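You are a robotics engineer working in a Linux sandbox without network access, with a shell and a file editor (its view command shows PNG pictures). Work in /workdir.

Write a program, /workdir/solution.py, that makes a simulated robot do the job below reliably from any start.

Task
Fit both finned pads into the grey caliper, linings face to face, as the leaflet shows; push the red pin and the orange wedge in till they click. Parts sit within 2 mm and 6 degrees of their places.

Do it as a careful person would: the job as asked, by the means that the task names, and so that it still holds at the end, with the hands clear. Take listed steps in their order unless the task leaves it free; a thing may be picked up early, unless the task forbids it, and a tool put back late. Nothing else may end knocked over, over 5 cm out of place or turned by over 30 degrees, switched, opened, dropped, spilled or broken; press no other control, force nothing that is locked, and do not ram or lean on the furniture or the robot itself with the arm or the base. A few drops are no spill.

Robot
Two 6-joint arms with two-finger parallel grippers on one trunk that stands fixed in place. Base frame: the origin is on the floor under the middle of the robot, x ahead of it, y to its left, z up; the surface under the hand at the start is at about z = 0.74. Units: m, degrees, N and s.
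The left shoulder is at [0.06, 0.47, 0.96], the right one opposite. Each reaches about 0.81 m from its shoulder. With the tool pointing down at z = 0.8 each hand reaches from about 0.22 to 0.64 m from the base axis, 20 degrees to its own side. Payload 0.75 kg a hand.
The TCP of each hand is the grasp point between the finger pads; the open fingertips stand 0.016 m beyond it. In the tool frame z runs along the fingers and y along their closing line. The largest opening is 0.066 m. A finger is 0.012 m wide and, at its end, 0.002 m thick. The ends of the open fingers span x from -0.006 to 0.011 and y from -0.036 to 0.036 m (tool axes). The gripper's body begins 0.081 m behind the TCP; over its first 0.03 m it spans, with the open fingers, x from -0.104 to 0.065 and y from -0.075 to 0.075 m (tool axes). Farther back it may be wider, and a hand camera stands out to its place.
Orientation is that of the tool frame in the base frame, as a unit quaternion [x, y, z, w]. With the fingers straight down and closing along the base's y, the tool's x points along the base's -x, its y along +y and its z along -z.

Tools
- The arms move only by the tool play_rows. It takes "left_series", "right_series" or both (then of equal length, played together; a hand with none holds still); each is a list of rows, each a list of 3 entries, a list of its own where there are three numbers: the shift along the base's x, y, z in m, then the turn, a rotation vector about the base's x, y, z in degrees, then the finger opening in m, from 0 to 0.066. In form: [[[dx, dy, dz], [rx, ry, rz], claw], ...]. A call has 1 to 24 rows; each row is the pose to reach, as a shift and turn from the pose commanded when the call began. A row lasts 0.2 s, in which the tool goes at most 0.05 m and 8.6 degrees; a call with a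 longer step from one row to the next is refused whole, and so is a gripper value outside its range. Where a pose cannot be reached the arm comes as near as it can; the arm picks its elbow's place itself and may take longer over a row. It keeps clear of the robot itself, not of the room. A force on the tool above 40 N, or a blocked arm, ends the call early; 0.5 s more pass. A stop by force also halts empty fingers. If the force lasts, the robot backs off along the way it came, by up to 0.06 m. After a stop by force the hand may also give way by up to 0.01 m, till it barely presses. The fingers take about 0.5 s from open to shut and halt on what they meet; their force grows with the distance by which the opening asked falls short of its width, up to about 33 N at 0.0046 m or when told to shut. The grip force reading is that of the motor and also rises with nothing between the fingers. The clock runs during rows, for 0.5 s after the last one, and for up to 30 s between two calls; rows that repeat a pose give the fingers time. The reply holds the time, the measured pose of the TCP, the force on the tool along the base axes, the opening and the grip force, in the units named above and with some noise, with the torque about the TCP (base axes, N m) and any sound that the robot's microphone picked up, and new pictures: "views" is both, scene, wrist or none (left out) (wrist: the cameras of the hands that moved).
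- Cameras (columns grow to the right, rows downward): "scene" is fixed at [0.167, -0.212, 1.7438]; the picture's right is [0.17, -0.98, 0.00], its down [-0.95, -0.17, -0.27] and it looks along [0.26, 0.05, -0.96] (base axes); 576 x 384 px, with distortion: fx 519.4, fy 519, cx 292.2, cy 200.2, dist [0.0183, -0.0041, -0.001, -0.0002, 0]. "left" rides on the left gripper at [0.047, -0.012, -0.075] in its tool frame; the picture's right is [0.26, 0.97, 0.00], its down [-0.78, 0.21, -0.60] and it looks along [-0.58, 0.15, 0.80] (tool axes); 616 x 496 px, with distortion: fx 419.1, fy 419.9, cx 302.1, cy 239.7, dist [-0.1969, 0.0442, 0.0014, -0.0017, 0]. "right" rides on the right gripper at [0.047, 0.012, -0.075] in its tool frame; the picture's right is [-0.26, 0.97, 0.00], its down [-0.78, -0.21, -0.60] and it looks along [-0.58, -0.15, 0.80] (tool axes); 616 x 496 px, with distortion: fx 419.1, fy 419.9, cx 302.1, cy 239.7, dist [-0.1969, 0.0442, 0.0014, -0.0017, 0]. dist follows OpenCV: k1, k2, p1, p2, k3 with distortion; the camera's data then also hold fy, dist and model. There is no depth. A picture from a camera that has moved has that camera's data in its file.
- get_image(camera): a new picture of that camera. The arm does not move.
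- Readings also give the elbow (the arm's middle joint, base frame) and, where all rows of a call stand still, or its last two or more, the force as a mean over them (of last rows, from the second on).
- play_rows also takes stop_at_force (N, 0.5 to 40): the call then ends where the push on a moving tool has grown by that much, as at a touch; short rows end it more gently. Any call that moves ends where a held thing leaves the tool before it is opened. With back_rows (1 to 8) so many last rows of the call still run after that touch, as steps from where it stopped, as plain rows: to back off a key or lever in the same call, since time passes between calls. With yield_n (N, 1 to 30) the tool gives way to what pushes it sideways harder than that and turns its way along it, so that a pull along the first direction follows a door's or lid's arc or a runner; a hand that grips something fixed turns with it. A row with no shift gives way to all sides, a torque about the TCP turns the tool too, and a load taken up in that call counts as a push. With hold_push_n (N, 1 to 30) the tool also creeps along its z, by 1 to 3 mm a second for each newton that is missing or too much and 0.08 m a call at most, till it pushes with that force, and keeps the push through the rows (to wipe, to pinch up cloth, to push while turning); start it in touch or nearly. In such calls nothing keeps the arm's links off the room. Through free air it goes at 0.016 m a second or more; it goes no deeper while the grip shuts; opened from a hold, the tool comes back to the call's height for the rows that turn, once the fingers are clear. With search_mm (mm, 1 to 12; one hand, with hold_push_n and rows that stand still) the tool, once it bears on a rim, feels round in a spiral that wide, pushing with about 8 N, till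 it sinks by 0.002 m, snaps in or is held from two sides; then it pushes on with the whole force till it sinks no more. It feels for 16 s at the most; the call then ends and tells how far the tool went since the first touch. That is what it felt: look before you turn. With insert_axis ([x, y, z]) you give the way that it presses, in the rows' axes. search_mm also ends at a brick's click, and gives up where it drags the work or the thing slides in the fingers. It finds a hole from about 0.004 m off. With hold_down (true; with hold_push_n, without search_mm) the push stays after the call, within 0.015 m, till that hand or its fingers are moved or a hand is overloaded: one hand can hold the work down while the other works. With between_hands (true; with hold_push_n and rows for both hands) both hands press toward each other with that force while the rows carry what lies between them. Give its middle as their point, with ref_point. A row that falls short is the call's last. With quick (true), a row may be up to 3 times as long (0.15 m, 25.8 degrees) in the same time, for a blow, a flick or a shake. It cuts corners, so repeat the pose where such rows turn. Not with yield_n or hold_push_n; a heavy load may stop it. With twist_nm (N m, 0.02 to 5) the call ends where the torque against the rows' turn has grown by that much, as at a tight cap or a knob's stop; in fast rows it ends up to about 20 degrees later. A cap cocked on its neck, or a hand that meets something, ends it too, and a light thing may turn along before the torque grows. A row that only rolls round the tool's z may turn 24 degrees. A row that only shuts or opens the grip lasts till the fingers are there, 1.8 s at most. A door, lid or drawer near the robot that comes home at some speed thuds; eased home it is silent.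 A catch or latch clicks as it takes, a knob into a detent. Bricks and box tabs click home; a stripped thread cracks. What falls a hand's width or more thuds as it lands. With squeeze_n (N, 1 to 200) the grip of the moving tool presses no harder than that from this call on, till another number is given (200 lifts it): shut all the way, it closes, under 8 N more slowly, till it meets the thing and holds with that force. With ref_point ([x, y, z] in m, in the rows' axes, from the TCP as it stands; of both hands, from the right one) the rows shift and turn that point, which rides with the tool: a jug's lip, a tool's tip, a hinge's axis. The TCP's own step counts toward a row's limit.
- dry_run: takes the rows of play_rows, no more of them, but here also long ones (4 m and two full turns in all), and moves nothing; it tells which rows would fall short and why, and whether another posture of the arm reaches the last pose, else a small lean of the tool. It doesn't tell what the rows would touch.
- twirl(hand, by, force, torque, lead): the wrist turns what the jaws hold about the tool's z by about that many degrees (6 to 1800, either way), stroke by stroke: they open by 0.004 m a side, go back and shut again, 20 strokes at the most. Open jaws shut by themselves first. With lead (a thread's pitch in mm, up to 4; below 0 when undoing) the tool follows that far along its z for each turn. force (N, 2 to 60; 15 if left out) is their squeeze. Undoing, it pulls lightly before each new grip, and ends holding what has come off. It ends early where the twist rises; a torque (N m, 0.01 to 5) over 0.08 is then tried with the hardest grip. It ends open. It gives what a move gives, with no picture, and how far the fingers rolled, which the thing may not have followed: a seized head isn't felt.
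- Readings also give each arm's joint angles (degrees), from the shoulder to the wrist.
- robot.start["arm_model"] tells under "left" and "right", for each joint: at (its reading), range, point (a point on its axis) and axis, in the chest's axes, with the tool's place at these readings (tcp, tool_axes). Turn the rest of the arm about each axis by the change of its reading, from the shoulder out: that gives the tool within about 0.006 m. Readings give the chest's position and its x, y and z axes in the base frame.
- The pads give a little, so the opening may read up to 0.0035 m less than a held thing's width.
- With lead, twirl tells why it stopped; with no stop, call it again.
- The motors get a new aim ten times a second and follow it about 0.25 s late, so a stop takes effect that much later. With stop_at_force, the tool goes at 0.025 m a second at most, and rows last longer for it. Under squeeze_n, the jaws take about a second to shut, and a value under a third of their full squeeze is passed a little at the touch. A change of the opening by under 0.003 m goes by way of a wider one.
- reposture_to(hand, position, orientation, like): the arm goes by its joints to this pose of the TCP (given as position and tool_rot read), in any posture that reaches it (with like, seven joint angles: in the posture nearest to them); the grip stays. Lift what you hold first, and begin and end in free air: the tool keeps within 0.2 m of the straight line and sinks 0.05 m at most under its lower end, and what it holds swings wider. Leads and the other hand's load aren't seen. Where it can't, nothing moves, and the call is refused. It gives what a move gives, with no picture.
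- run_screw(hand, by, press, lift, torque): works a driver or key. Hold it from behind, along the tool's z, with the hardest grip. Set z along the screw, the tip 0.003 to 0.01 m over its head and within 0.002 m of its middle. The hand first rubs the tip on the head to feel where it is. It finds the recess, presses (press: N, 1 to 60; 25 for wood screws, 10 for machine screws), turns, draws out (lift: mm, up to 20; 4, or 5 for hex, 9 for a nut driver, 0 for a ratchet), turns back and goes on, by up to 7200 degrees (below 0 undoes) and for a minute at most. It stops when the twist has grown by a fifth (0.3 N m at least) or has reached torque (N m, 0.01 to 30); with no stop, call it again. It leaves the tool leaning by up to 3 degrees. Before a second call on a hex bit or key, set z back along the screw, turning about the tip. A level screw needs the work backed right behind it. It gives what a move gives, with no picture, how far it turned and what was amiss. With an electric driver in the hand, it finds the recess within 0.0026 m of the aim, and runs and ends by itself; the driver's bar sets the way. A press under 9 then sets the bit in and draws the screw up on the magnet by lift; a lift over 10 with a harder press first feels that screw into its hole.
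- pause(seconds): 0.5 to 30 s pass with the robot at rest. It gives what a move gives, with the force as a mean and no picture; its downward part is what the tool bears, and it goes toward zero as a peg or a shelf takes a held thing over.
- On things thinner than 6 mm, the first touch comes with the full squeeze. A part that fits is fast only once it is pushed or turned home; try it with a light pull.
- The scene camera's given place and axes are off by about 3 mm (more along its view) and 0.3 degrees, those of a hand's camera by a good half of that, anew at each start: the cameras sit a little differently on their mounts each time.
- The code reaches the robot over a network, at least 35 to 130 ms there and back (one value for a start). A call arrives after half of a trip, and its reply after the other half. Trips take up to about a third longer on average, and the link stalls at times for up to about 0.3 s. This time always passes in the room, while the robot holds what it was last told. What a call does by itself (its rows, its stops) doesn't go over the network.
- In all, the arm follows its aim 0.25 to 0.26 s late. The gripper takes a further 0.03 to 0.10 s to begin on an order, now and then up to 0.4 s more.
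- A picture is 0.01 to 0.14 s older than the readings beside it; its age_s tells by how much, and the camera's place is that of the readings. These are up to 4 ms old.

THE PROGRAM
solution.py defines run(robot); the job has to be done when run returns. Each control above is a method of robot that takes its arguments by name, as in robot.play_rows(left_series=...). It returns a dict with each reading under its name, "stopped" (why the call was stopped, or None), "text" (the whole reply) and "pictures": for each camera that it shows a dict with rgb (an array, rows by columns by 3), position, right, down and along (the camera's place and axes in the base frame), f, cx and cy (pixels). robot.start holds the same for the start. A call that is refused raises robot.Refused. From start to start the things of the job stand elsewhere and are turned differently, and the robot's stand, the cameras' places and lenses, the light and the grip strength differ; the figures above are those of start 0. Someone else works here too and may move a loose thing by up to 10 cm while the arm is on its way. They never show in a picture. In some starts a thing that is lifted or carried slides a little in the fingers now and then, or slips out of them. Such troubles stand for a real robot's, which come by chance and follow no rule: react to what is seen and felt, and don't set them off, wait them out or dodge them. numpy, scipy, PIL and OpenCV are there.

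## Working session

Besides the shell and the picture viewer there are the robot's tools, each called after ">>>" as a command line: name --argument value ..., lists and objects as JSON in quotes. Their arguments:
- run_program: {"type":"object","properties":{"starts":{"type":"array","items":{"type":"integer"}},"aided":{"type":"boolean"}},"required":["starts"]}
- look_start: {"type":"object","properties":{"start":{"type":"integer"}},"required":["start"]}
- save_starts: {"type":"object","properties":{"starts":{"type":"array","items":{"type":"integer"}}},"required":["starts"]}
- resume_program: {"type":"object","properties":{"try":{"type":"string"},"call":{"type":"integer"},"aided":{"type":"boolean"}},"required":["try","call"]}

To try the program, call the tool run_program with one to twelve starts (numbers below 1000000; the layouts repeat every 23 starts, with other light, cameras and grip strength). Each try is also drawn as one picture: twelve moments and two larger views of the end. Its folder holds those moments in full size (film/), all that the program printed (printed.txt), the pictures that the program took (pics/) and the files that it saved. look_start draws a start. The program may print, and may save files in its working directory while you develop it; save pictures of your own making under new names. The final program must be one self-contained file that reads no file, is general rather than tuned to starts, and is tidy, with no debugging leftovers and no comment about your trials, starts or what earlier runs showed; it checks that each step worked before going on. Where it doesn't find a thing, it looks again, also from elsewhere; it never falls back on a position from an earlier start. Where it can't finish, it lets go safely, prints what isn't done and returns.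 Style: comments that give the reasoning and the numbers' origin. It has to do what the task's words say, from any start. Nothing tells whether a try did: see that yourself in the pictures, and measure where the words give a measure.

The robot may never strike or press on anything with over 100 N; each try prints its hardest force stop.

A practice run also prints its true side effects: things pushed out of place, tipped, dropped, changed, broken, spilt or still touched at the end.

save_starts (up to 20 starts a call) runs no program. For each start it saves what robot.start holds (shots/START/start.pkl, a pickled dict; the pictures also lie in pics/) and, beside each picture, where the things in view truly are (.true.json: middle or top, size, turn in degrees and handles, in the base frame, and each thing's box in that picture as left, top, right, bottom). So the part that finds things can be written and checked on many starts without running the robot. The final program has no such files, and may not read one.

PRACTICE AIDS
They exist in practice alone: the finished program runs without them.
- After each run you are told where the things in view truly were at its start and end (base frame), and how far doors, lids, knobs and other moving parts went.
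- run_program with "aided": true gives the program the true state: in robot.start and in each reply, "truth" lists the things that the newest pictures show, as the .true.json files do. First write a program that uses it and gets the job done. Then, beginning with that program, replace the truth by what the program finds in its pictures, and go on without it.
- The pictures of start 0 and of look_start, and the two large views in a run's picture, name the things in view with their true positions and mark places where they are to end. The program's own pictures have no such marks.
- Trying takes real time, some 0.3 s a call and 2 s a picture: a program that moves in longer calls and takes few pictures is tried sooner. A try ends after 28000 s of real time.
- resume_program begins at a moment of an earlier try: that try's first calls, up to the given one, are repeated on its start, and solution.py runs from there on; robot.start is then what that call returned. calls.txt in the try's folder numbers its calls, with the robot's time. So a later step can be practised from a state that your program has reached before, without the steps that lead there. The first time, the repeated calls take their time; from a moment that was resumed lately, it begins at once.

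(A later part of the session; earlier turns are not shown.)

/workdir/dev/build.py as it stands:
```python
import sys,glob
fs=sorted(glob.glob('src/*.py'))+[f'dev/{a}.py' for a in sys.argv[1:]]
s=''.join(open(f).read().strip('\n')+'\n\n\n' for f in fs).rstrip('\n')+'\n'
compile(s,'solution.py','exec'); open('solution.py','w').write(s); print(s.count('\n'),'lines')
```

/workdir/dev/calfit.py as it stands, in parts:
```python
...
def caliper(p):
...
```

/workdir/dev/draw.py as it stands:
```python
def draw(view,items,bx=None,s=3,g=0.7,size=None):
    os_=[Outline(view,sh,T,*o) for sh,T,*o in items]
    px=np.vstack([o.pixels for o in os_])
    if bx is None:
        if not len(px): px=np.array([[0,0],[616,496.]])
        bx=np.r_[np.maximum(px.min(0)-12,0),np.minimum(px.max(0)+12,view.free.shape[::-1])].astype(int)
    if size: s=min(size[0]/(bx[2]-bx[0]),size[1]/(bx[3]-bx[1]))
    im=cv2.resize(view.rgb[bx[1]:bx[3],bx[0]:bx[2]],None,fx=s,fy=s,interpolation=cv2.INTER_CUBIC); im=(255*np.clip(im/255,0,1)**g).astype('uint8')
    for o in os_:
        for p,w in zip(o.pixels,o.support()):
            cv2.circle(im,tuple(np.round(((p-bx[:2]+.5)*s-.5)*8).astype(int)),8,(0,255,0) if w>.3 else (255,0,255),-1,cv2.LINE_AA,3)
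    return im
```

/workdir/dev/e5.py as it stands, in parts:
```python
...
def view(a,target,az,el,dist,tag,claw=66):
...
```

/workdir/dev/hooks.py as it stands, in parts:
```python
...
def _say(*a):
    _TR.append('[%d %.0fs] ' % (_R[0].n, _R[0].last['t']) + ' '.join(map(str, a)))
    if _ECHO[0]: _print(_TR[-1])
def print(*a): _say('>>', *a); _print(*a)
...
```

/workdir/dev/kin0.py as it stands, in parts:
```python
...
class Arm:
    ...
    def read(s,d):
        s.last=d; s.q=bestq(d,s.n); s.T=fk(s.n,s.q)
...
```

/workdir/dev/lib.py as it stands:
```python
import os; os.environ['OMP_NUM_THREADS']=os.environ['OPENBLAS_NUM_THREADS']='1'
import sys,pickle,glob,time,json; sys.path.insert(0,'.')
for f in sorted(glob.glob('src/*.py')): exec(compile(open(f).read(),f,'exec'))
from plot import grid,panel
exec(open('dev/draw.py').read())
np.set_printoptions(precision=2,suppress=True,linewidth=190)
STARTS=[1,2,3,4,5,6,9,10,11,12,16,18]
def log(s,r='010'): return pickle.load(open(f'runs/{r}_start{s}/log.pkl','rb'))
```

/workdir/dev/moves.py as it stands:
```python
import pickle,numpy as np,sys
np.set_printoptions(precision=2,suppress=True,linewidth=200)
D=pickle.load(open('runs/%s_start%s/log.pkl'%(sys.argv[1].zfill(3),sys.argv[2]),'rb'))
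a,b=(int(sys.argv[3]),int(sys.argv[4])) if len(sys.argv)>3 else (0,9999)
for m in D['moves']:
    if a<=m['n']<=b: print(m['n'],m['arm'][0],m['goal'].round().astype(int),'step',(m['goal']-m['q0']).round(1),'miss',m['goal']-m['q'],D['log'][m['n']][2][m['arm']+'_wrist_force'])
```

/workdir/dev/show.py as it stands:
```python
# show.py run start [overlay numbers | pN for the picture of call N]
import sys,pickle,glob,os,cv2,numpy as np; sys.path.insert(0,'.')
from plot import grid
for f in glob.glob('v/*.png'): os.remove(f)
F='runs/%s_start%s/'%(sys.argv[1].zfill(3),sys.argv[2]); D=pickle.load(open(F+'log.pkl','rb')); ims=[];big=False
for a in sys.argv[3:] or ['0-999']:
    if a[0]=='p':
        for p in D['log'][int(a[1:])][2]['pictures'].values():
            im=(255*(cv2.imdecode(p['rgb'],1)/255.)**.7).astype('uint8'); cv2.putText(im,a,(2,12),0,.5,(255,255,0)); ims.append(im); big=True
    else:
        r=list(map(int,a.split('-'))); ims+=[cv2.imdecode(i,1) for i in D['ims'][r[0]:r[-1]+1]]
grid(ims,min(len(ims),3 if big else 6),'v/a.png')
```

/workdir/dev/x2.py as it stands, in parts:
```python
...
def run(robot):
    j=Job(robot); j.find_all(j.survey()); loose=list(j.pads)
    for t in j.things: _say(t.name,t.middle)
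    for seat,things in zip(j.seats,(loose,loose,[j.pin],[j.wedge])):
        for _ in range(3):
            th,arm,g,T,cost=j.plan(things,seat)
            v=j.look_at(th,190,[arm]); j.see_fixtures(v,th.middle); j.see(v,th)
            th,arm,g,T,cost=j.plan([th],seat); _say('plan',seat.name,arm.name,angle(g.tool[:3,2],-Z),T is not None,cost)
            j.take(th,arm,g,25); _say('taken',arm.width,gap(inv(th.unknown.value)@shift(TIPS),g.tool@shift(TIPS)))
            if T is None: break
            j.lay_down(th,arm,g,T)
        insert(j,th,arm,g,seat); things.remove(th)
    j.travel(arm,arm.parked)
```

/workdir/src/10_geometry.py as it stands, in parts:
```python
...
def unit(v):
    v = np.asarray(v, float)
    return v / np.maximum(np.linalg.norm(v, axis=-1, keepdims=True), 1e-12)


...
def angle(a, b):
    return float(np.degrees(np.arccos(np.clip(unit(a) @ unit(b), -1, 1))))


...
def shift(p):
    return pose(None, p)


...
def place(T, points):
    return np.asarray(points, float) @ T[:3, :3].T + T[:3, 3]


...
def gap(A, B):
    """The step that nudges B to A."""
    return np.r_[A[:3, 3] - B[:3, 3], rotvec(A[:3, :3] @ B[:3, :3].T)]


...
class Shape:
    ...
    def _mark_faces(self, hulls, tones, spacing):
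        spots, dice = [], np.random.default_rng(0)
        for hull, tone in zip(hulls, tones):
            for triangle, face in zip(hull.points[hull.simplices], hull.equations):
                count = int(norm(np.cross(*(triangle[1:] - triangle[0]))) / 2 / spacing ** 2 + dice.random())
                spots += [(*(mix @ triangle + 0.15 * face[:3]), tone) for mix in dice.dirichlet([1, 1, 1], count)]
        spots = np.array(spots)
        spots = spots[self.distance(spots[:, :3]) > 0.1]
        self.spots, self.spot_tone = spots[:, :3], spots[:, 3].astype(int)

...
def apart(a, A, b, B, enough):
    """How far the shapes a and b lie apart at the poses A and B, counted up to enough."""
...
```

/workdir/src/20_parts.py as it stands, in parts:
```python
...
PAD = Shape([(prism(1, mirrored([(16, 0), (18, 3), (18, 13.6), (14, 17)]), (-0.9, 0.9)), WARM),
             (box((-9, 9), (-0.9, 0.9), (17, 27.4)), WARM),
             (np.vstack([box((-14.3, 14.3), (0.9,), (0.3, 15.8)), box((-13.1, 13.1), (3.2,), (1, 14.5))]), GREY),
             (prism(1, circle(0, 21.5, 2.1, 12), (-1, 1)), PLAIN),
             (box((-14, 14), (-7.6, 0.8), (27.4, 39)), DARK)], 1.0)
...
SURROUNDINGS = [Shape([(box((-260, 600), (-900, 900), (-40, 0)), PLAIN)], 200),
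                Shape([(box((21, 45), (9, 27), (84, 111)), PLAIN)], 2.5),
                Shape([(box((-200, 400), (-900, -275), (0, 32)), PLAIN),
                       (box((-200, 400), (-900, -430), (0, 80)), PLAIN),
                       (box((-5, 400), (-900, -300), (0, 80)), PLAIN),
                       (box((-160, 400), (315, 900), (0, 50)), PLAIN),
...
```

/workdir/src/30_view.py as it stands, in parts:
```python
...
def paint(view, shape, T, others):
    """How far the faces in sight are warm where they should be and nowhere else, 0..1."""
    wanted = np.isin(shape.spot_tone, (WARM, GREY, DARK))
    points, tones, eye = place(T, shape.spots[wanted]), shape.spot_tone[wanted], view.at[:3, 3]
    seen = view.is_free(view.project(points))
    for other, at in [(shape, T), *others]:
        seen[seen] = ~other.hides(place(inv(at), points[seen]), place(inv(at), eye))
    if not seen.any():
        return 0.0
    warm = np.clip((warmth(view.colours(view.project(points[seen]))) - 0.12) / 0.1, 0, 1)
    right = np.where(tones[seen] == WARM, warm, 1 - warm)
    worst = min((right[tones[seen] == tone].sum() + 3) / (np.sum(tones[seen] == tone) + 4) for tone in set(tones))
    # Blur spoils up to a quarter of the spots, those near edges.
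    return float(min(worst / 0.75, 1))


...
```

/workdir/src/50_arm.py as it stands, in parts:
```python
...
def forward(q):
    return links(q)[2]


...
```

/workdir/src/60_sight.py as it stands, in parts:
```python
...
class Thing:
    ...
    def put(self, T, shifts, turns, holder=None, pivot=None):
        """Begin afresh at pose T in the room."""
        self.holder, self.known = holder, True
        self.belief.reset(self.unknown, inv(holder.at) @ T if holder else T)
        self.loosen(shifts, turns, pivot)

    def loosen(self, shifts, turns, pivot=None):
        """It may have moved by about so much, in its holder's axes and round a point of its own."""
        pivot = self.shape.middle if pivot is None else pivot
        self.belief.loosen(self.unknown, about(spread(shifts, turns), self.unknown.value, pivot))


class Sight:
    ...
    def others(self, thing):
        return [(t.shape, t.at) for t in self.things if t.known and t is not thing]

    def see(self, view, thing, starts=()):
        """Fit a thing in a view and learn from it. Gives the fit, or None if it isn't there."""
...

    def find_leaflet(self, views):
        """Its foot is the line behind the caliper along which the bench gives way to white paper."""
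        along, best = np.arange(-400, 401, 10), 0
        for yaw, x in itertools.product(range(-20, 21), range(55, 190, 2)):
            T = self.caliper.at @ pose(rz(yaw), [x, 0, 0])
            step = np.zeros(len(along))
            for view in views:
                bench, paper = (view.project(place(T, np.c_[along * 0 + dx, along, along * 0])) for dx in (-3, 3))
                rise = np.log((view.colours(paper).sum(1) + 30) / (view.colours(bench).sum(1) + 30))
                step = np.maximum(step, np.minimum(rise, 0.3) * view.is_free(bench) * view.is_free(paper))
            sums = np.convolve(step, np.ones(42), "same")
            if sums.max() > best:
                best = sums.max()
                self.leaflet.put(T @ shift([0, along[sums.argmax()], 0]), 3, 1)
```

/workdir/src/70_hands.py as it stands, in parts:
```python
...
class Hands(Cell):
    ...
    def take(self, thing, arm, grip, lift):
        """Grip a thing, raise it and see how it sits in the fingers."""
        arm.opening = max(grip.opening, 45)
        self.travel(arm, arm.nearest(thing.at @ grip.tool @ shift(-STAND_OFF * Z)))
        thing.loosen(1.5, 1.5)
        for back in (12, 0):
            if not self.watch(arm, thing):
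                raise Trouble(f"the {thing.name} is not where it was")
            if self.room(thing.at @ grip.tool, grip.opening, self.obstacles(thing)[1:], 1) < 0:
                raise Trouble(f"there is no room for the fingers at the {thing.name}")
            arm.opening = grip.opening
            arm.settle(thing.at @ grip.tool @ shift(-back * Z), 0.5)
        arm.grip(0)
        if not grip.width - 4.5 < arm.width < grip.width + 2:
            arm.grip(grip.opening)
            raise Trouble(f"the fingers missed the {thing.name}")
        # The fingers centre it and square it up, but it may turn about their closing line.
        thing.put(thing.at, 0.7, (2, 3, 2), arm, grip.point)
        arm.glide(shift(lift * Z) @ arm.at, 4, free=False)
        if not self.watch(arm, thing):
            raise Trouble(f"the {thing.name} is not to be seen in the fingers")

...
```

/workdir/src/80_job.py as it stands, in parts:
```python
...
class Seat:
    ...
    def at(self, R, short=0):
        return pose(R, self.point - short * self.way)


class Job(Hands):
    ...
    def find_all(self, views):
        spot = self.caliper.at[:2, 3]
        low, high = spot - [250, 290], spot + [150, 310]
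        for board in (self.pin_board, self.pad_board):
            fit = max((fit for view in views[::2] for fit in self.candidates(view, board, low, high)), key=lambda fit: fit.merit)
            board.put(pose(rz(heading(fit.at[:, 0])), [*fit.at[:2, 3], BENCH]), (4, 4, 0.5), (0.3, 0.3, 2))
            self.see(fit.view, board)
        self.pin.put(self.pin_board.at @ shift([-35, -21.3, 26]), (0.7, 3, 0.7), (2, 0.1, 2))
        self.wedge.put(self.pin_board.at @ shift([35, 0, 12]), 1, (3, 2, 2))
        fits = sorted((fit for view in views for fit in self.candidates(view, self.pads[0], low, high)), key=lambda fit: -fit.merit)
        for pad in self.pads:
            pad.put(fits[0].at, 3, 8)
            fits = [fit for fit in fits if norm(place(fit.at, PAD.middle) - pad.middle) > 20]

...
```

View /workdir/v/a.png

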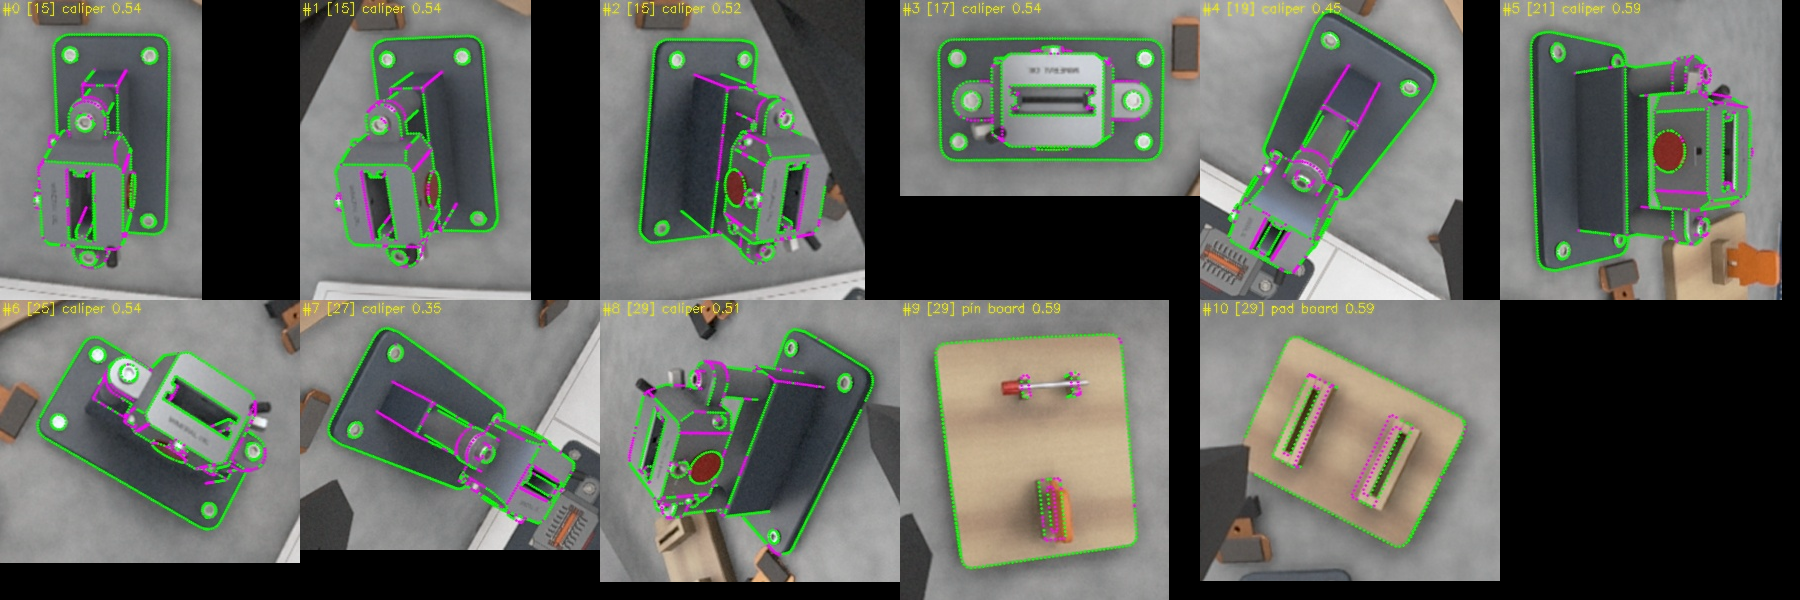

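```bash
cd /workdir && python3 - <<'E'
p='src/10_geometry.py'; s=open(p).read()
s=s.replace("spots += [(*(mix @ triangle + 0.15 * face[:3]), tone) for mix in dice.dirichlet([1, 1, 1], count)]","""spots += [(*(mix @ triangle + 0.15 * face[:3]), *face[:3], tone)
                          for mix in dice.dirichlet([1, 1, 1], count)]""")
s=s.replace("self.spots, self.spot_tone = spots[:, :3], spots[:, 3].astype(int)","self.spots, self.spot_normal, self.spot_tone = spots[:, :3], spots[:, 3:6], spots[:, 6].astype(int)")
open(p,'w').write(s)
p='src/30_view.py'; s=open(p).read()
s=s.replace('''    worst = min((right[tones[seen] == tone].sum() + 3) / (np.sum(tones[seen] == tone) + 4) for tone in set(tones))
''','''    facing = np.sum(shape.spot_normal[wanted][seen] @ T[:3, :3].T * unit(eye - points[seen]), 1) ** 2
    shares = [facing * (tones[seen] == tone) for tone in set(tones)]
    worst = min((share @ right + 3) / (share.sum() + 4) for share in shares)
''')
open(p,'w').write(s)
p='src/60_sight.py'; s=open(p).read()
s=s.replace('''    def find_leaflet(''','''    def resting(self, thing, T, view):
        """Depth is what a picture tells worst: slide T along the line of sight till it lies on something."""
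        sight = unit(place(T, thing.shape.middle) - view.at[:3, 3])
        grounds = [(SURROUNDINGS[0], self.caliper.at)] + self.others(thing)
        depth = -8.0
        for _ in range(8):
            depth += min(apart(thing.shape, shift(depth * sight) @ T, *ground, 3) for ground in grounds)
        return shift(np.clip(depth, -8, 8) * sight) @ T

    def find_leaflet(''')
open(p,'w').write(s)
p='src/80_job.py'; s=open(p).read()
s=s.replace("pad.put(fits[0].at, 3, 8)","pad.put(self.resting(pad, fits[0].at, fits[0].view), (2, 2, 0.7), 8)")
open(p,'w').write(s)
p='dev/x2.py'; s=open(p).read()
s=s.replace("j.see(v,th)\n","j.see(v,th)\n            if th.shape is PAD: T=j.resting(th,th.at,v); _say('rest',gap(T,th.at),angle(T[:3,2],Z)); th.unknown.value=T\n")
open(p,'w').write(s)
p='src/70_hands.py'; s=open(p).read()
s=s.replace("thing.loosen(1.5, 1.5)","thing.loosen((1.5, 1.5, 0.2), 1.5)")
open(p,'w').write(s)
E
python3 dev/build.py x2 hooks
```

```text
1421 lines
```

>>> run_program --starts '[1]' --aided true

```text
start 1: the program crashed; ended at 242 s after 130 calls; force stops 0; side effects: none; picture: runs/013_start1/film.png
truly, at the start (base frame, m): finned pad middle [0.497, 0.204, 0.743], turned 157.0 degrees; finned pad middle [0.359, 0.049, 0.743], turned 180.0 degrees; pad pin middle [0.293, -0.063, 0.766], turned 22.0 degrees; transport wedge middle [0.363, -0.058, 0.779], turned -82.0 degrees; pad board middle [0.313, 0.12, 0.752], turned -120.0 degrees; pin board middle [0.328, -0.062, 0.754], turned -82.0 degrees; chain box middle [0.325, -0.23, 0.754], turned -2.0 degrees; address label middle [0.49, -0.29, 0.815], turned -90.0 degrees; cleat box middle [0.31, -0.31, 0.753], turned 3.0 degrees; label feeder middle [0.516, -0.29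, 0.777], turned -90.0 degrees; sealant bottle middle [0.285, -0.385, 0.777], turned -90.0 degrees; rim tape roll middle [0.37, -0.385, 0.753], turned -90.0 degrees; brake leaflet middle [0.662, 0.183, 0.873], turned -91.0 degrees; bar end stopper middle [0.35, 0.442, 0.768], turned -90.0 degrees
truly, at the end (base frame, m): finned pad middle [0.45, 0.073, 0.834], turned -90.0 degrees; finned pad middle [0.45, 0.087, 0.834], turned 90.0 degrees; pad pin middle [0.293, -0.063, 0.766], turned 22.0 degrees; transport wedge middle [0.363, -0.058, 0.779], turned -82.0 degrees; pad board middle [0.313, 0.12, 0.752], turned -120.0 degrees; pin board middle [0.328, -0.062, 0.754], turned -82.0 degrees; brake leaflet middle [0.662, 0.183, 0.873], turned -91.0 degrees; chain box middle [0.325, -0.23, 0.754], turned -2.0 degrees; address label middle [0.49, -0.29, 0.815], turned -90.0 degrees; right grip rest middle [0.35, 0.56, 0.756], turned -90.0 degrees; flanged grip middle [0.35, 0.597, 0.772], turned -3.0 degrees; label feeder middle [0.516, -0.29, 0.777], turned -90.0 degrees; cleat box middle [0.31, -0.31, 0.753], turned 3.0 degrees
truly, parts that move: shipping carton left bottom flap turns from 90 (shut) to 0 (open) degrees: 0 at the start, 0 to 0 on the way, 0 at the end; shipping carton left wall turns from 90 (shut) to 0 (open) degrees: 2 at the start, 2 to 2 on the way, 2 at the end; shipping carton front bottom flap turns from 90 (shut) to 0 (open) degrees: 0 at the start, 0 to 0 on the way, 0 at the end
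Traceback (most recent call last):
  File "solution.py", line 1414, in run
    try: _run(r)
         ~~~~^^^
  File "solution.py", line 1349, in run
    th,arm,g,T,cost=j.plan(things,seat)
                    ~~~~~~^^^^^^^^^^^^^
  File "solution.py", line 1317, in plan
    raise Trouble(f"no hand can take the {things[0].name} as it lies")
<run_path>.Trouble: no hand can take the pin as it lies
```

```bash
cd /workdir; tail -n +20 runs/013_start1/trace.txt
```

```text
[32 98s]   see #11 l pad 0.57 n300 [ 1.2 -0.1 -1.3 -1.9 -2.2  0.1]
[32 98s] rest [-0.01 -0.01  0.82  0.    0.    0.  ] 77.77815442788516
[32 98s] plan first pad left 59.99999999999999 False 0.8277777777777778
[34 102s]   see #12 l pad 0.52 n250 [-0.6  0.1 -1.2  1.3  2.4  0.1]
[42 112s]   see #13 l pad 0.52 n243 [ 0.3  0.1 -0.2  0.1 -0.   0. ]
[50 121s]   see #14 l pad 0.45 n181 [ 0.8 -0.9  0.9  0.5 -0.3 -0.4]
[50 121s] taken 26.700000000000003 [ 0.01 -0.87  0.37 -0.04  0.18  0.91]
[52 128s]   see #15 l caliper 0.63 n379 [-0.1  0.5 -0.  -0.   0.  -0. ]
[52 128s]   see #16 l pad 0.53 n181 [-0.   0.1 -0.   0.   0.  -0. ]
[52 128s] hover rel [-2.76 -1.01 44.48 -0.12 -0.11 -0.35] in hand [ 0.03 -0.92  0.42 -0.05  0.15  0.91] F [-5.4, 3.0, -2.7] w 26.700000000000003
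[52 128s] [-28.02  32.12  96.35 -81.98  52.13 -65.  ]
[60 137s]   see #17 l caliper 0.60 n333 [ 0.2 -0.1  0.2 -0.   0.  -0. ]
[60 137s]   see #18 l pad 0.51 n181 [-0.   0.  -0.1  0.3 -0.   0.1]
[60 137s] near rel [-0.79 -0.04 30.96  0.3   0.05  0.17] in hand [ 0.03 -0.89  0.49 -0.35  0.18  0.84] F [-5.9, 1.6, -2.1] w 26.700000000000003
[68 145s]   see #19 l caliper 0.60 n334 [-0.   0.   0.1 -0.  -0.  -0. ]
[68 145s]   see #20 l pad 0.50 n181 [ 0. -0. -0. -0. -0.  0.]
[68 145s] near rel [ 0.12  0.51 30.08  0.23  0.43  0.18] in hand [ 0.04 -0.89  0.49 -0.33  0.2   0.82] F [-5.2, 1.8, -1.8] w 26.700000000000003
[68 145s] release 8
[70 147s]   see #21 l caliper 0.61 n281 [-0.  -0.   0.2 -0.   0.  -0. ]
[70 147s]   see #22 l pad 0.50 n179 [-0.  -0.  -0.   0.1  0.  -0.1]
[70 147s] in 22 rel [-0.11 -0.65 21.11  0.32  0.03 -0.21] in hand [ 0.04 -0.85  0.55 -0.42  0.17  0.89] F [0.3, 0.3, -2.4] w 26.700000000000003
[72 150s]   see #23 l caliper 0.61 n255 [ 0.1 -0.1  0.1 -0.   0.  -0. ]
[72 150s]   see #24 l pad 0.52 n175 [ 0.  -0.  -0.  -0.2  0.  -0. ]
[72 150s] in 14 rel [-0.04 -0.72 15.13  0.06  0.12  0.07] in hand [ 0.03 -0.89  0.54 -0.22  0.15  0.89] F [-2.2, 2.1, -3.3] w 26.700000000000003
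[74 153s]   see #25 l pad 0.51 n132 [-0.   0.1 -0.5  3.1  0.2  0. ]
[74 153s] in 8 rel [-0.62  1.01  7.53  3.15  0.59  0.12] in hand [ 0.01 -0.26  1.24 -3.33 -0.06  0.84] F [-2.8, 0.1, -2.6] w 26.700000000000003
[78 159s]   see #26 l caliper 0.60 n711 [-0.   0.2 -0.   0.  -0.   0. ]
[78 159s]   see #27 l pad 0.48 n100 [-1.1 -1.9 -0.6 -0.9  4.1 -0.1]
[78 159s] seated [-2.41 -2.17 -0.61 -0.92  4.1  -0.12]
[80 163s]   see #28 l caliper 0.53 n697 [ 0.1 -0.1  0.1 -0.  -0.  -0. ]
[80 163s]   see #29 l pad 0.44 n146 [ 0.9  1.1 -0.1  1.  -1.1 -0. ]
[80 163s] seated [-1.3  -1.03 -0.62  0.14  2.97 -0.12]
[84 174s]   see #30 r pad board 0.47 n243 [-0.9  1.2  1.4  0.1 -0.1  0. ]
[84 174s]   see #31 r pin board 0.58 n172 [-1.  -1.9  1.2 -0.1  0.1  0. ]
[84 174s]   see #32 r pad 0.53 n311 [ -0.6   0.7  -2.1  -0.9 -16.6   2.5]
[84 174s] rest [ 0.05 -0.06  5.46  0.    0.    0.  ] 95.92555140110747
[84 174s] plan second pad right 68.0 False 2.508551834837766
[87 182s]   see #33 r caliper 0.46 n369 [-0.1 -0.8  0.1 -0.  -0.1  0. ]
[87 182s]   see #34 r pad board 0.46 n132 [-0.3  0.2  2.2  0.  -1.   0.5]
[87 182s]   see #35 r pad 0.45 n237 [-1.6  0.2 -4.8  1.5 19.7 -0.8]
[90 187s]   see #36 r caliper 0.47 n268 [ 0.   0.7 -0.  -0.  -0.1  0.1]
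[90 187s]   see #37 r pad 0.49 n254 [ 1.   0.3 -0.8 -0.5  0.6 -0.1]
[100 199s]   see #38 r pad 0.44 n188 [ 1.3 -0.7  1.5 -0.6  0.4 -0.2]
[100 199s] taken 26.700000000000003 [-0.26 -2.04  1.8   0.34  0.5  -0.34]
[102 205s]   see #39 r caliper 0.58 n413 [-1.1 -0.2 -0.3 -0.   0.1 -0. ]
[102 205s]   see #40 r pad 0.51 n186 [ 0.1 -0.   0.2  0.2  0.1  0.1]
[102 205s] hover rel [ 2.88  2.8  52.69  0.9  -0.42  0.6 ] in hand [-0.16 -2.13  1.59  0.51  0.61 -0.48] F [2.4, 0.0, -0.8] w 26.700000000000003
[102 205s] [43.32 48.2  69.18 86.39 41.15 74.3 ]
[110 214s]   see #41 r caliper 0.53 n301 [-0.2  0.   0.   0.   0.  -0. ]
[110 214s]   see #42 r pad 0.52 n165 [ 0.1 -0.3 -0.  -1.8 -0.4 -0.7]
[110 214s] near rel [-0.82 -1.83 28.62 -1.97 -0.2  -0.63] in hand [-0.12 -1.92  1.76 -1.32  0.21  0.21] F [-1.1, -0.4, -2.1] w 26.700000000000003
[118 222s]   see #43 r caliper 0.56 n318 [ 0. -0. -0.  0.  0. -0.]
[118 222s]   see #44 r pad 0.54 n188 [-0.   0.1 -0.   0.3 -0.1 -0. ]
[118 222s] near rel [-1.5   0.04 30.65  0.34  0.04  0.27] in hand [-0.17 -1.9   1.78 -1.    0.16  0.22] F [1.9, 3.0, -2.1] w 26.700000000000003
[118 222s] release 2
[120 224s]   see #45 r caliper 0.54 n281 [-0.  0.  0.  0. -0. -0.]
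[120 224s]   see #46 r pad 0.56 n155 [-0.  -0.  -0.1 -0.8  0.1  0.1]
[120 224s] in 22 rel [ 0.44  0.1  23.19 -0.74  0.18  0.  ] in hand [-0.16 -1.71  1.93 -1.75  0.28  0.16] F [6.5, 6.3, -2.4] w 26.700000000000003
[122 227s]   see #47 r caliper 0.54 n275 [-0.  -0.1  0.  -0.   0.  -0. ]
[122 227s]   see #48 r pad 0.57 n151 [-0.  -0.2 -0.1 -0.9  0.2  0.1]
[122 227s] in 14 rel [-0.29  0.05 21.16 -0.96  0.47  0.35] in hand [-0.16 -1.65  2.08 -2.64  0.47  0.07] F [-10.3, -6.1, -0.8] w 26.700000000000003
[124 231s]   see #49 r pad 0.37 n64 [-0.1  0.3 -0.1  1.1  0.1  0.1]
[124 231s] in 2 rel [-0.85  1.12  4.38  0.85  0.38  0.43] in hand [-0.19 -1.6   2.1  -1.53  0.57  0.  ] F [-10.0, -8.1, 1.2] w 26.700000000000003
[128 239s]   see #50 r caliper 0.57 n544 [ 0.2 -0.3 -0.  -0.1  0.   0. ]
[128 239s]   see #51 r pad 0.36 n84 [-1.   1.8 -0.3  9.4  5.5  1. ]
[128 239s] seated [-2.85  4.97 -0.37  9.42  5.51  0.96]
[130 242s]   see #52 r caliper 0.56 n605 [-0.1 -0.1 -0.   0.   0.   0. ]
[130 242s]   see #53 r pad 0.62 n64 [  2.8   0.2 -10.7   7.2   1.8  -0.2]
[130 242s] seated [ -0.84   7.93 -10.87  16.61   7.24   0.95]
[130 242s] end; cpu 81s
```

```bash
cd /workdir && python3 dev/moves.py 13 1 53 67;  python3 dev/moves.py 13 1 100 124; python3 dev/show.py 13 1 11-14 17 18 25 27 29 32 35 37 42 48 49 51 53
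```

```text
53 l [-28  34  96 -83  52 -63] step [ 0.2  1.9 -0.1 -1.3 -0.4  2. ] miss [-0.21 -0.36  0.59 -0.05 -0.33  0.03] [-11.2, 6.0, 3.4]
54 l [-28  34  96 -83  52 -63] step [-0.2 -0.4  0.6 -0.  -0.3  0. ] miss [-0.08 -0.17  0.08  0.55  0.07 -0.38] [14.9, -6.2, -7.5]
55 l [-28  34  96 -83  52 -63] step [-0.1 -0.2  0.1  0.5  0.1 -0.4] miss [-0.02  0.15 -0.03  0.47  0.07 -0.27] [14.7, -6.0, -7.3]
56 l [-28  34  96 -83  52 -63] step [-0.   0.1 -0.   0.5  0.1 -0.3] miss [ 0.02  0.13  0.18 -0.45  0.    0.32] [-12.2, 6.1, 3.9]
57 l [-28  34  96 -83  52 -63] step [ 0.   0.1  0.2 -0.4  0.   0.3] miss [-0.1  -0.14  0.14 -0.16 -0.11 -0.28] [0.7, -1.5, 5.0]
58 l [-28  34  96 -83  52 -63] step [-0.1 -0.1  0.1 -0.2 -0.1 -0.3] miss [-0.07 -0.05 -0.19  0.06  0.09 -0.16] [7.6, -3.9, -8.0]
59 l [-28  34  96 -83  52 -63] step [-0.1 -0.1 -0.2  0.1  0.1 -0.2] miss [ 0.05  0.18 -0.15  0.16  0.05 -0.05] [4.7, -1.5, -7.6]
61 l [-28  34  96 -84  52 -63] step [ 0.2  0.3 -0.2 -0.3  0.4  0.5] miss [ 0.17  0.15 -0.09 -0.2   0.31  0.24] [-12.5, 5.3, 3.9]
62 l [-28  34  96 -84  52 -63] step [ 0.2  0.2 -0.1 -0.2  0.3  0.2] miss [ 0.05 -0.06 -0.07  0.37 -0.01 -0.27] [-10.1, 3.8, 3.7]
63 l [-28  34  96 -84  52 -63] step [ 0.1 -0.1 -0.1  0.4 -0.  -0.3] miss [-0.11 -0.07  0.21 -0.24 -0.09  0.12] [-1.2, -0.6, -8.4]
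64 l [-28  34  96 -84  52 -63] step [-0.1 -0.1  0.2 -0.2 -0.1  0.1] miss [-0.11 -0.    0.18 -0.26 -0.12  0.21] [9.9, -5.2, -8.1]
65 l [-28  34  96 -84  52 -63] step [-0.1 -0.   0.2 -0.3 -0.1  0.2] miss [ 0.04  0.06 -0.24  0.15 -0.09 -0.27] [8.8, -3.3, -2.7]
66 l [-28  34  96 -84  52 -63] step [ 0.   0.1 -0.2  0.2 -0.1 -0.3] miss [ 0.01 -0.05 -0.17  0.39  0.   -0.47] [-11.6, 6.9, 4.4]
67 l [-28  34  96 -84  52 -63] step [ 0.  -0.  -0.2  0.4  0.  -0.5] miss [-0.04 -0.02  0.17 -0.23 -0.02  0.51] [-1.1, -1.3, -9.0]
101 r [43 48 70 87 41 74] step [-20.7 -12.3  26.1  94.2 -30.7   5.5] miss [ 0.12 -0.2   1.22  0.31 -0.93 -0.2 ] [3.2, 2.6, 4.0]
103 r [44 50 71 89 40 71] step [ 0.2  1.4  1.5  2.2 -1.  -2.9] miss [-0.18  0.16 -0.28 -0.67  0.03  0.47] [3.1, 3.2, 4.4]
104 r [44 50 71 89 40 71] step [-0.2  0.2 -0.3 -0.7  0.   0.5] miss [ 0.03 -0.1  -0.06  0.42  0.15 -0.42] [-14.9, -13.4, 4.6]
105 r [44 50 71 89 40 71] step [ 0.  -0.1 -0.1  0.4  0.1 -0.4] miss [ 0.01 -0.06  0.06  0.43  0.35 -0.52] [-1.7, -2.1, -7.9]
106 r [44 50 71 89 40 71] step [ 0.  -0.1  0.1  0.4  0.3 -0.5] miss [-0.04 -0.01  0.07 -0.58  0.37  0.58] [14.9, 14.7, -7.7]
107 r [44 50 71 89 40 71] step [-0.  -0.   0.1 -0.6  0.4  0.6] miss [-0.03  0.04  0.04 -0.28  0.17  0.08] [9.8, 10.4, -8.9]
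108 r [44 50 71 89 40 71] step [-0.   0.   0.  -0.3  0.2  0.1] miss [-0.01  0.06 -0.36 -0.14 -0.04  0.01] [4.7, 6.0, 2.7]
109 r [44 50 71 89 40 71] step [-0.   0.1 -0.4 -0.1 -0.   0. ] miss [ 0.02  0.06 -0.38 -0.16 -0.08  0.38] [-9.2, -8.4, 4.1]
111 r [43 50 71 91 42 69] step [-0.4  0.8 -0.4  2.5  1.7 -2.3] miss [ 0.02  0.05 -0.19  0.09  0.14  0.03] [-15.1, -11.9, 4.6]
112 r [43 50 71 91 42 69] step [ 0.   0.  -0.2  0.1  0.1  0. ] miss [ 0.01 -0.14  0.28  0.03 -0.26 -0.16] [-14.6, -13.7, 4.9]
113 r [43 50 71 91 42 69] step [ 0.  -0.1  0.3  0.  -0.3 -0.2] miss [ 0.01  0.08  0.3  -0.07 -0.24  0.15] [16.2, 13.1, -8.8]
114 r [43 50 71 91 42 69] step [ 0.   0.1  0.3 -0.1 -0.2  0.2] miss [ 0.01  0.02  0.09 -0.18 -0.28  0.46] [3.2, 3.4, 4.0]
115 r [43 50 71 91 42 69] step [ 0.   0.   0.1 -0.2 -0.3  0.5] miss [-0.   -0.    0.02  0.12  0.23 -0.17] [4.5, 2.7, 2.8]
116 r [43 50 71 91 42 69] step [-0.  -0.   0.   0.1  0.2 -0.2] miss [-0.   -0.03 -0.02 -0.27  0.13  0.15] [9.3, 9.9, -3.0]
117 r [43 50 71 91 42 69] step [-0.  -0.  -0.  -0.3  0.1  0.1] miss [-0.03  0.16 -0.21  0.13 -0.17  0.05] [-0.7, 0.5, -8.2]
119 r [43 51 70 91 42 68] step [ 0.   1.  -0.4  0.4 -0.4 -0.6] miss [-0.01  0.05  0.14  0.2   0.05 -0.31] [-8.4, -9.5, 5.5]
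121 r [43 52 71 94 42 66] step [-0.1  1.1  0.4  2.6  0.4 -3.1] miss [ 0.03  0.64  0.28  0.62 -0.12 -0.89] [-1.5, -2.0, 8.2]
123 r [43 54 71 97 43 62] step [-0.   2.2  0.5  4.3  0.3 -5.3] miss [-0.03  0.17  0.22  0.82 -0.08 -1.  ] [-6.4, -2.9, 6.7]
```

View /workdir/v/a.png

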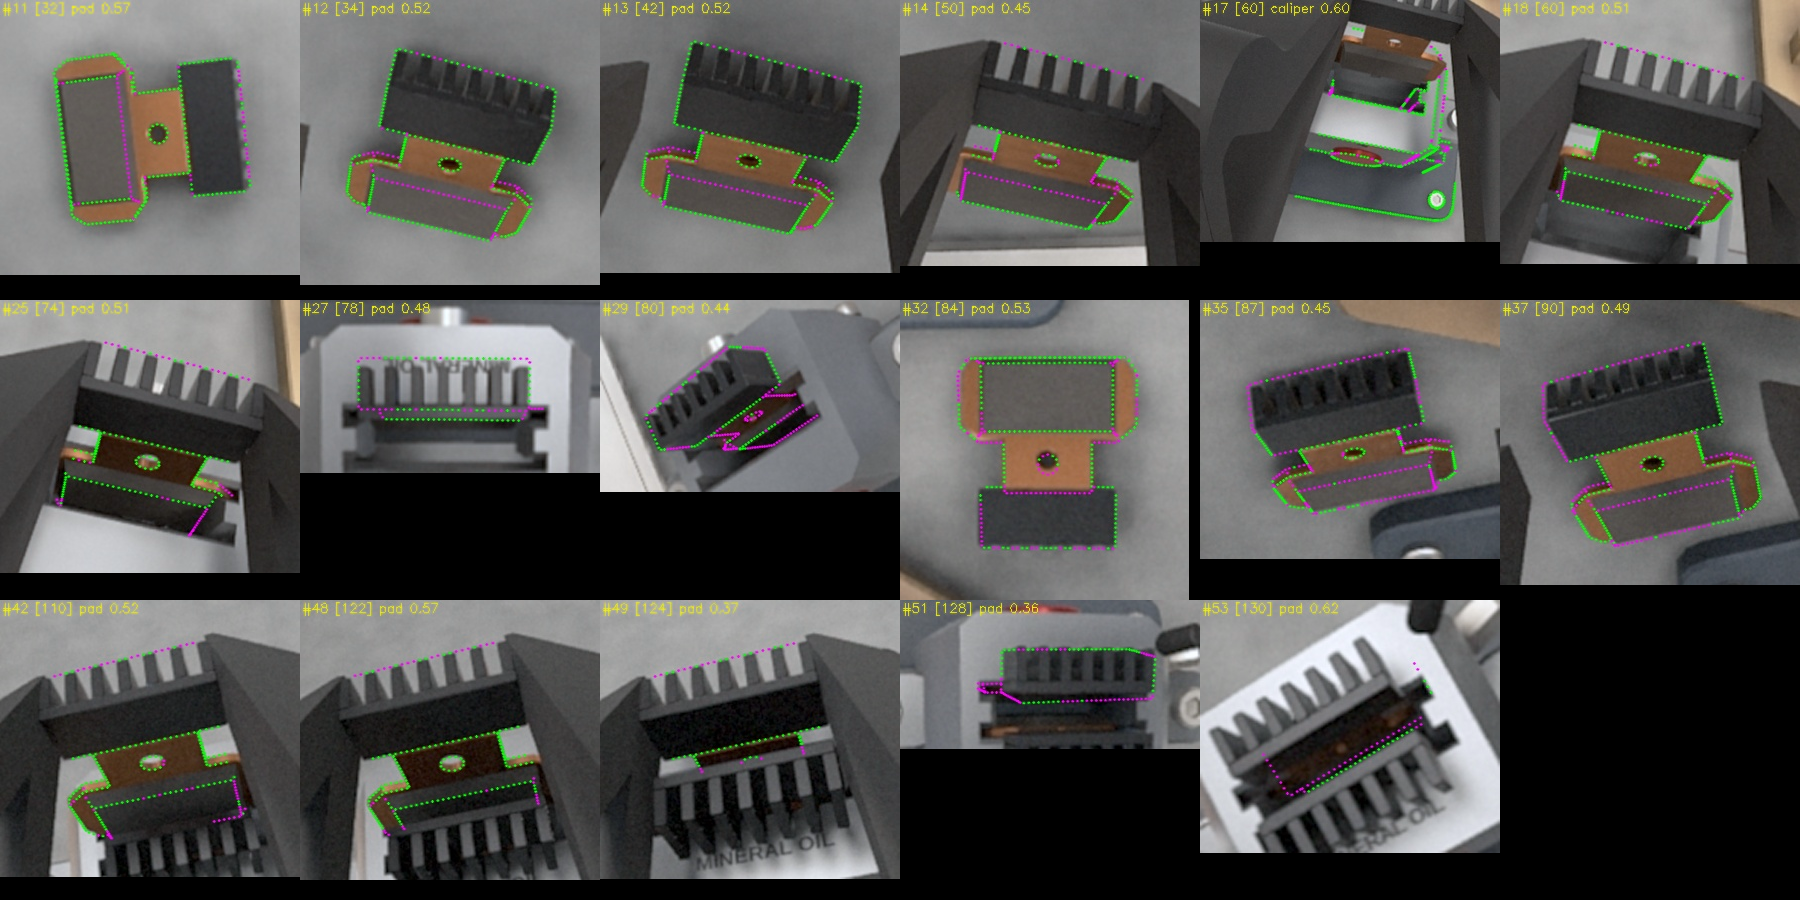

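```bash
cd /workdir; cat dev/e4.py; cat > dev/t6.py <<'E'
from lib import *
D=pickle.load(open('runs/013_start1/log.pkl','rb'))
for m in D['moves']:
    if 35<=m['n']<=47 or 53<=m['n']<=69 or 103<=m['n']<=119:
        print(m['n'],gap(forward(m['goal']),forward(m['q'])),np.sign(m['goal']-m['q0']).astype(int),m['cmd']-m['q'])
E
python3 dev/t6.py
```

```text
def run(robot):
    L=Arm(robot,'left'); R=Arm(robot,'right')
    LOG.append(dict(tag='start',d=robot.start))
    L.go(tool([300,300,1000]))
    R.go(tool([400,-170,920],60,20))
    q=R.cq.copy(); st=np.array([.08,0,0,.1,.1,.1]); E=np.eye(6)
    R.play([q+E[1]*1.0+E[2]*.3]); R.play([q]*8)
    for k in range(6): q=q+st; R.play([q])
    for mode in 'ABCDEFHIJKG':
        for k in range(16):
            q=q+st; t='m'+mode
            if mode=='A': R.play([q],t)
            if mode=='B': R.play([q+E[5]*1.5,q],t)
            if mode=='C': R.play([q+E[5]*6,q],t)
            if mode=='D': R.play([q],t,stop_at_force=30)
            if mode=='E': R.play([q],t,yield_n=30)
            if mode=='F': R.play([q],t,quick=True)
            if mode=='H': R.play([q+E[1]*.8,q],t)
            if mode=='I': R.play([q+E[1]*.5,q-E[1]*.5,q+E[1]*.5,q-E[1]*.5,q],t)
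            if mode=='J': R.play([q+E[5],q-E[5],q+E[5],q-E[5],q],t)
            if mode=='K': R.play([q-st*3,q],t)
            if mode=='G':
                T=fk('right',q); d=robot.reposture_to(hand='right',position=(T[:3,3]/1000).tolist(),orientation=Rot.from_matrix(T[:3,:3]).as_quat().tolist())
                LOG.append(dict(tag=t,n='right',cq=q.copy(),d=d))
        print(mode,LOG[-1]['d']['t'],LOG[-1]['d']['text'].split('\n')[-1][:150]); save()
35 [-0.41  0.72 -2.35  0.22  0.59  0.04] [ 1  1 -1 -1  1  1] [ 0.2  -0.05 -1.01 -0.41  0.5   0.4 ]
36 [-0.39  0.73 -0.16  0.28 -0.24  0.06] [ 1  1 -1 -1  1  1] [ 0.06 -0.28 -0.64  0.38  0.13 -0.35]
37 [-0.68  0.34 -0.17 -0.07  0.   -0.05] [-1 -1  1  1 -1 -1] [-0.12 -2.63  0.32  0.06 -0.5  -0.11]
38 [ 0.38 -0.45  0.18 -0.14 -0.11  0.02] [ 1 -1  1 -1 -1  1] [ 0.1  -2.61  0.24  0.06 -0.61 -0.09]
39 [-0.93  0.95 -0.44  0.29  0.33  0.03] [ 1 -1 -1 -1 -1  1] [-0.01 -2.57 -0.26  0.18 -0.11 -0.23]
40 [-0.6  -0.06  0.15  0.05  0.08 -0.01] [ 1  1 -1  1  1 -1] [ 0.05 -0.31 -0.62  0.1   0.32 -0.18]
41 [ 0.91 -1.15  1.14 -0.17 -0.3   0.03] [-1 -1  1  1  1 -1] [-0.21 -2.68  0.19  0.2   0.09 -0.27]
43 [ 0.56  0.45  0.21  0.03  0.14 -0.09] [-1  1 -1  1 -1 -1] [-0.08 -0.27 -0.84 -0.09  0.    0.18]
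44 [-0.5   0.92 -0.51 -0.17 -0.04 -0.07] [ 1  1 -1 -1  1  1] [ 0.2  -0.39 -0.41 -0.14 -0.2   0.33]
45 [ 1.96 -0.75  0.21 -0.17 -0.24 -0.05] [ 1 -1  1 -1 -1  1] [ 0.22 -2.53 -0.06 -0.14 -0.31  0.39]
46 [ 0.35 -0.34 -0.39  0.16  0.09 -0.02] [ 1  1 -1 -1 -1  1] [ 0.16 -0.15 -0.87  0.02  0.02  0.22]
47 [ 0.16 -0.24 -0.11  0.15  0.09 -0.02] [-1  1 -1  1  1 -1] [-0.13 -0.1  -1.01  0.07  0.22  0.04]
53 [-2.58 -0.05 -0.27  0.24  0.07  0.06] [ 1  1 -1 -1 -1  1] [ 0.07 -0.5  -0.61 -0.34 -0.3  -0.1 ]
54 [-1.69  0.05  0.12  0.29  0.08 -0.32] [-1 -1  1 -1 -1  1] [-0.13 -2.82 -0.14  0.22 -0.13 -0.6 ]
55 [-1.    0.36 -2.07  0.34  0.2  -0.25] [-1 -1  1  1  1 -1] [-0.12 -2.62 -0.19  0.3   0.2  -0.54]
56 [-0.2   0.14 -1.28 -0.16  0.16  0.16] [-1  1 -1  1  1 -1] [-0.09 -0.26 -0.6  -0.29  0.18 -0.15]
57 [-0.62 -0.53  0.63 -0.05  0.26  0.21] [ 1  1  1 -1  1  1] [ 0.01 -0.44 -0.   -0.09 -0.09 -0.38]
58 [ 0.12 -0.97  1.53 -0.12 -0.06 -0.1 ] [-1 -1  1 -1 -1 -1] [-0.19 -2.72 -0.24  0.01 -0.05 -0.46]
59 [ 0.42  0.25 -1.09  0.1   0.04 -0.07] [-1 -1 -1  1  1 -1] [-0.12 -2.53 -0.81 -0.01  0.24 -0.47]
61 [ 0.71  0.58 -0.05 -0.26  0.04 -0.05] [ 1  1 -1 -1  1  1] [ 0.21 -0.22 -0.85 -0.17  0.54 -0.1 ]
62 [ 0.24  0.58  0.15  0.19 -0.   -0.05] [ 1  1 -1 -1  1  1] [ 0.21 -0.33 -0.9   0.26  0.44 -0.45]
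63 [-0.98 -0.52 -0.15 -0.05  0.06  0.05] [ 1 -1 -1  1 -1 -1] [ 0.08 -2.63 -0.67 -0.26  0.13 -0.33]
64 [-0.81 -0.5  -0.63 -0.03  0.02  0.05] [-1 -1  1 -1 -1  1] [-0.22 -2.61 -0.02 -0.16 -0.12 -0.13]
65 [ 1.3   0.    0.26  0.07 -0.01  0.14] [-1 -1  1 -1 -1  1] [-0.14 -1.4  -0.31  0.07 -0.18 -0.46]
66 [ 0.32  0.07  0.55  0.16  0.09 -0.03] [ 1  1 -1  1 -1 -1] [ 0.11 -0.37 -0.92  0.18 -0.15 -0.86]
67 [-0.61 -0.09 -0.34 -0.07 -0.24 -0.11] [ 1 -1 -1  1  1 -1] [ 0.07 -2.64 -0.69 -0.17  0.1  -0.2 ]
69 [ 0.12  0.8   0.58 -0.23  0.01  0.16] [-1  1  1 -1 -1  1] [-0.05 -0.46  0.   -0.31 -0.06 -0.07]
103 [ 1.77 -1.13 -1.2  -0.31 -0.04 -0.  ] [ 1  1  1  1 -1 -1] [ 0.06 -0.43 -0.05  0.21  0.    0.08]
104 [-0.11  0.89  2.58  0.42 -0.21  0.11] [-1  1 -1 -1  1  1] [-0.14 -0.59 -0.51  0.79 -0.3  -0.36]
105 [-1.    0.5   1.49  0.37 -0.1   0.3 ] [ 1 -1 -1  1  1 -1] [ 0.13 -3.06 -0.43  0.93 -0.   -0.67]
106 [-1.48 -0.69 -1.12 -0.26  0.37  0.34] [ 1 -1  1  1  1 -1] [ 0.09 -3.05  0.11  0.22  0.26  0.07]
107 [-0.61 -0.52 -1.11 -0.17  0.03  0.22] [-1 -1  1 -1  1  1] [-0.19 -3.01  0.13  0.36  0.32 -0.14]
108 [ 1.09  0.76  1.39  0.1  -0.3   0.02] [-1  1  1 -1  1  1] [-0.18 -0.5  -0.25  0.3   0.23 -0.15]
109 [ 0.98  0.97  1.5   0.1  -0.01 -0.12] [-1  1 -1 -1 -1  1] [-0.16 -0.46 -0.87  0.18  0.11  0.25]
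111 [-0.04  0.74  1.14  0.22  0.02  0.08] [-1  1 -1  1  1 -1] [-0.15 -0.43 -0.95  0.38  0.39 -0.06]
112 [ 0.15 -0.68 -0.55 -0.18 -0.12 -0.18] [ 1  1 -1  1  1  1] [ 0.11 -0.58 -0.62  0.39  0.08 -0.29]
113 [-0.36 -0.97 -3.35 -0.39  0.3  -0.21] [ 1 -1  1  1 -1 -1] [ 0.12 -2.93  0.1   0.31 -0.11  0.09]
114 [ 0.36 -0.47 -1.47 -0.28  0.3  -0.31] [ 1  1  1 -1 -1  1] [ 0.12 -0.5   0.1   0.08 -0.32  0.34]
115 [-0.64  0.14  0.45  0.15 -0.01  0.2 ] [ 1  1  1 -1 -1  1] [ 0.12 -0.51  0.09  0.25 -0.    0.03]
116 [-0.56 -0.08  0.05 -0.08 -0.01  0.19] [-1 -1  1  1  1 -1] [-0.01 -1.75  0.07  0.05  0.24  0.24]
117 [ 1.35  0.24 -0.36  0.05  0.02 -0.26] [-1 -1 -1 -1  1  1] [-0.04 -2.8  -0.83  0.28  0.03  0.16]
119 [-0.39 -0.3  -1.09  0.01 -0.01  0.04] [ 1  1 -1  1 -1 -1] [ 0.11 -0.43 -0.63  0.36 -0.03 -0.1 ]
```

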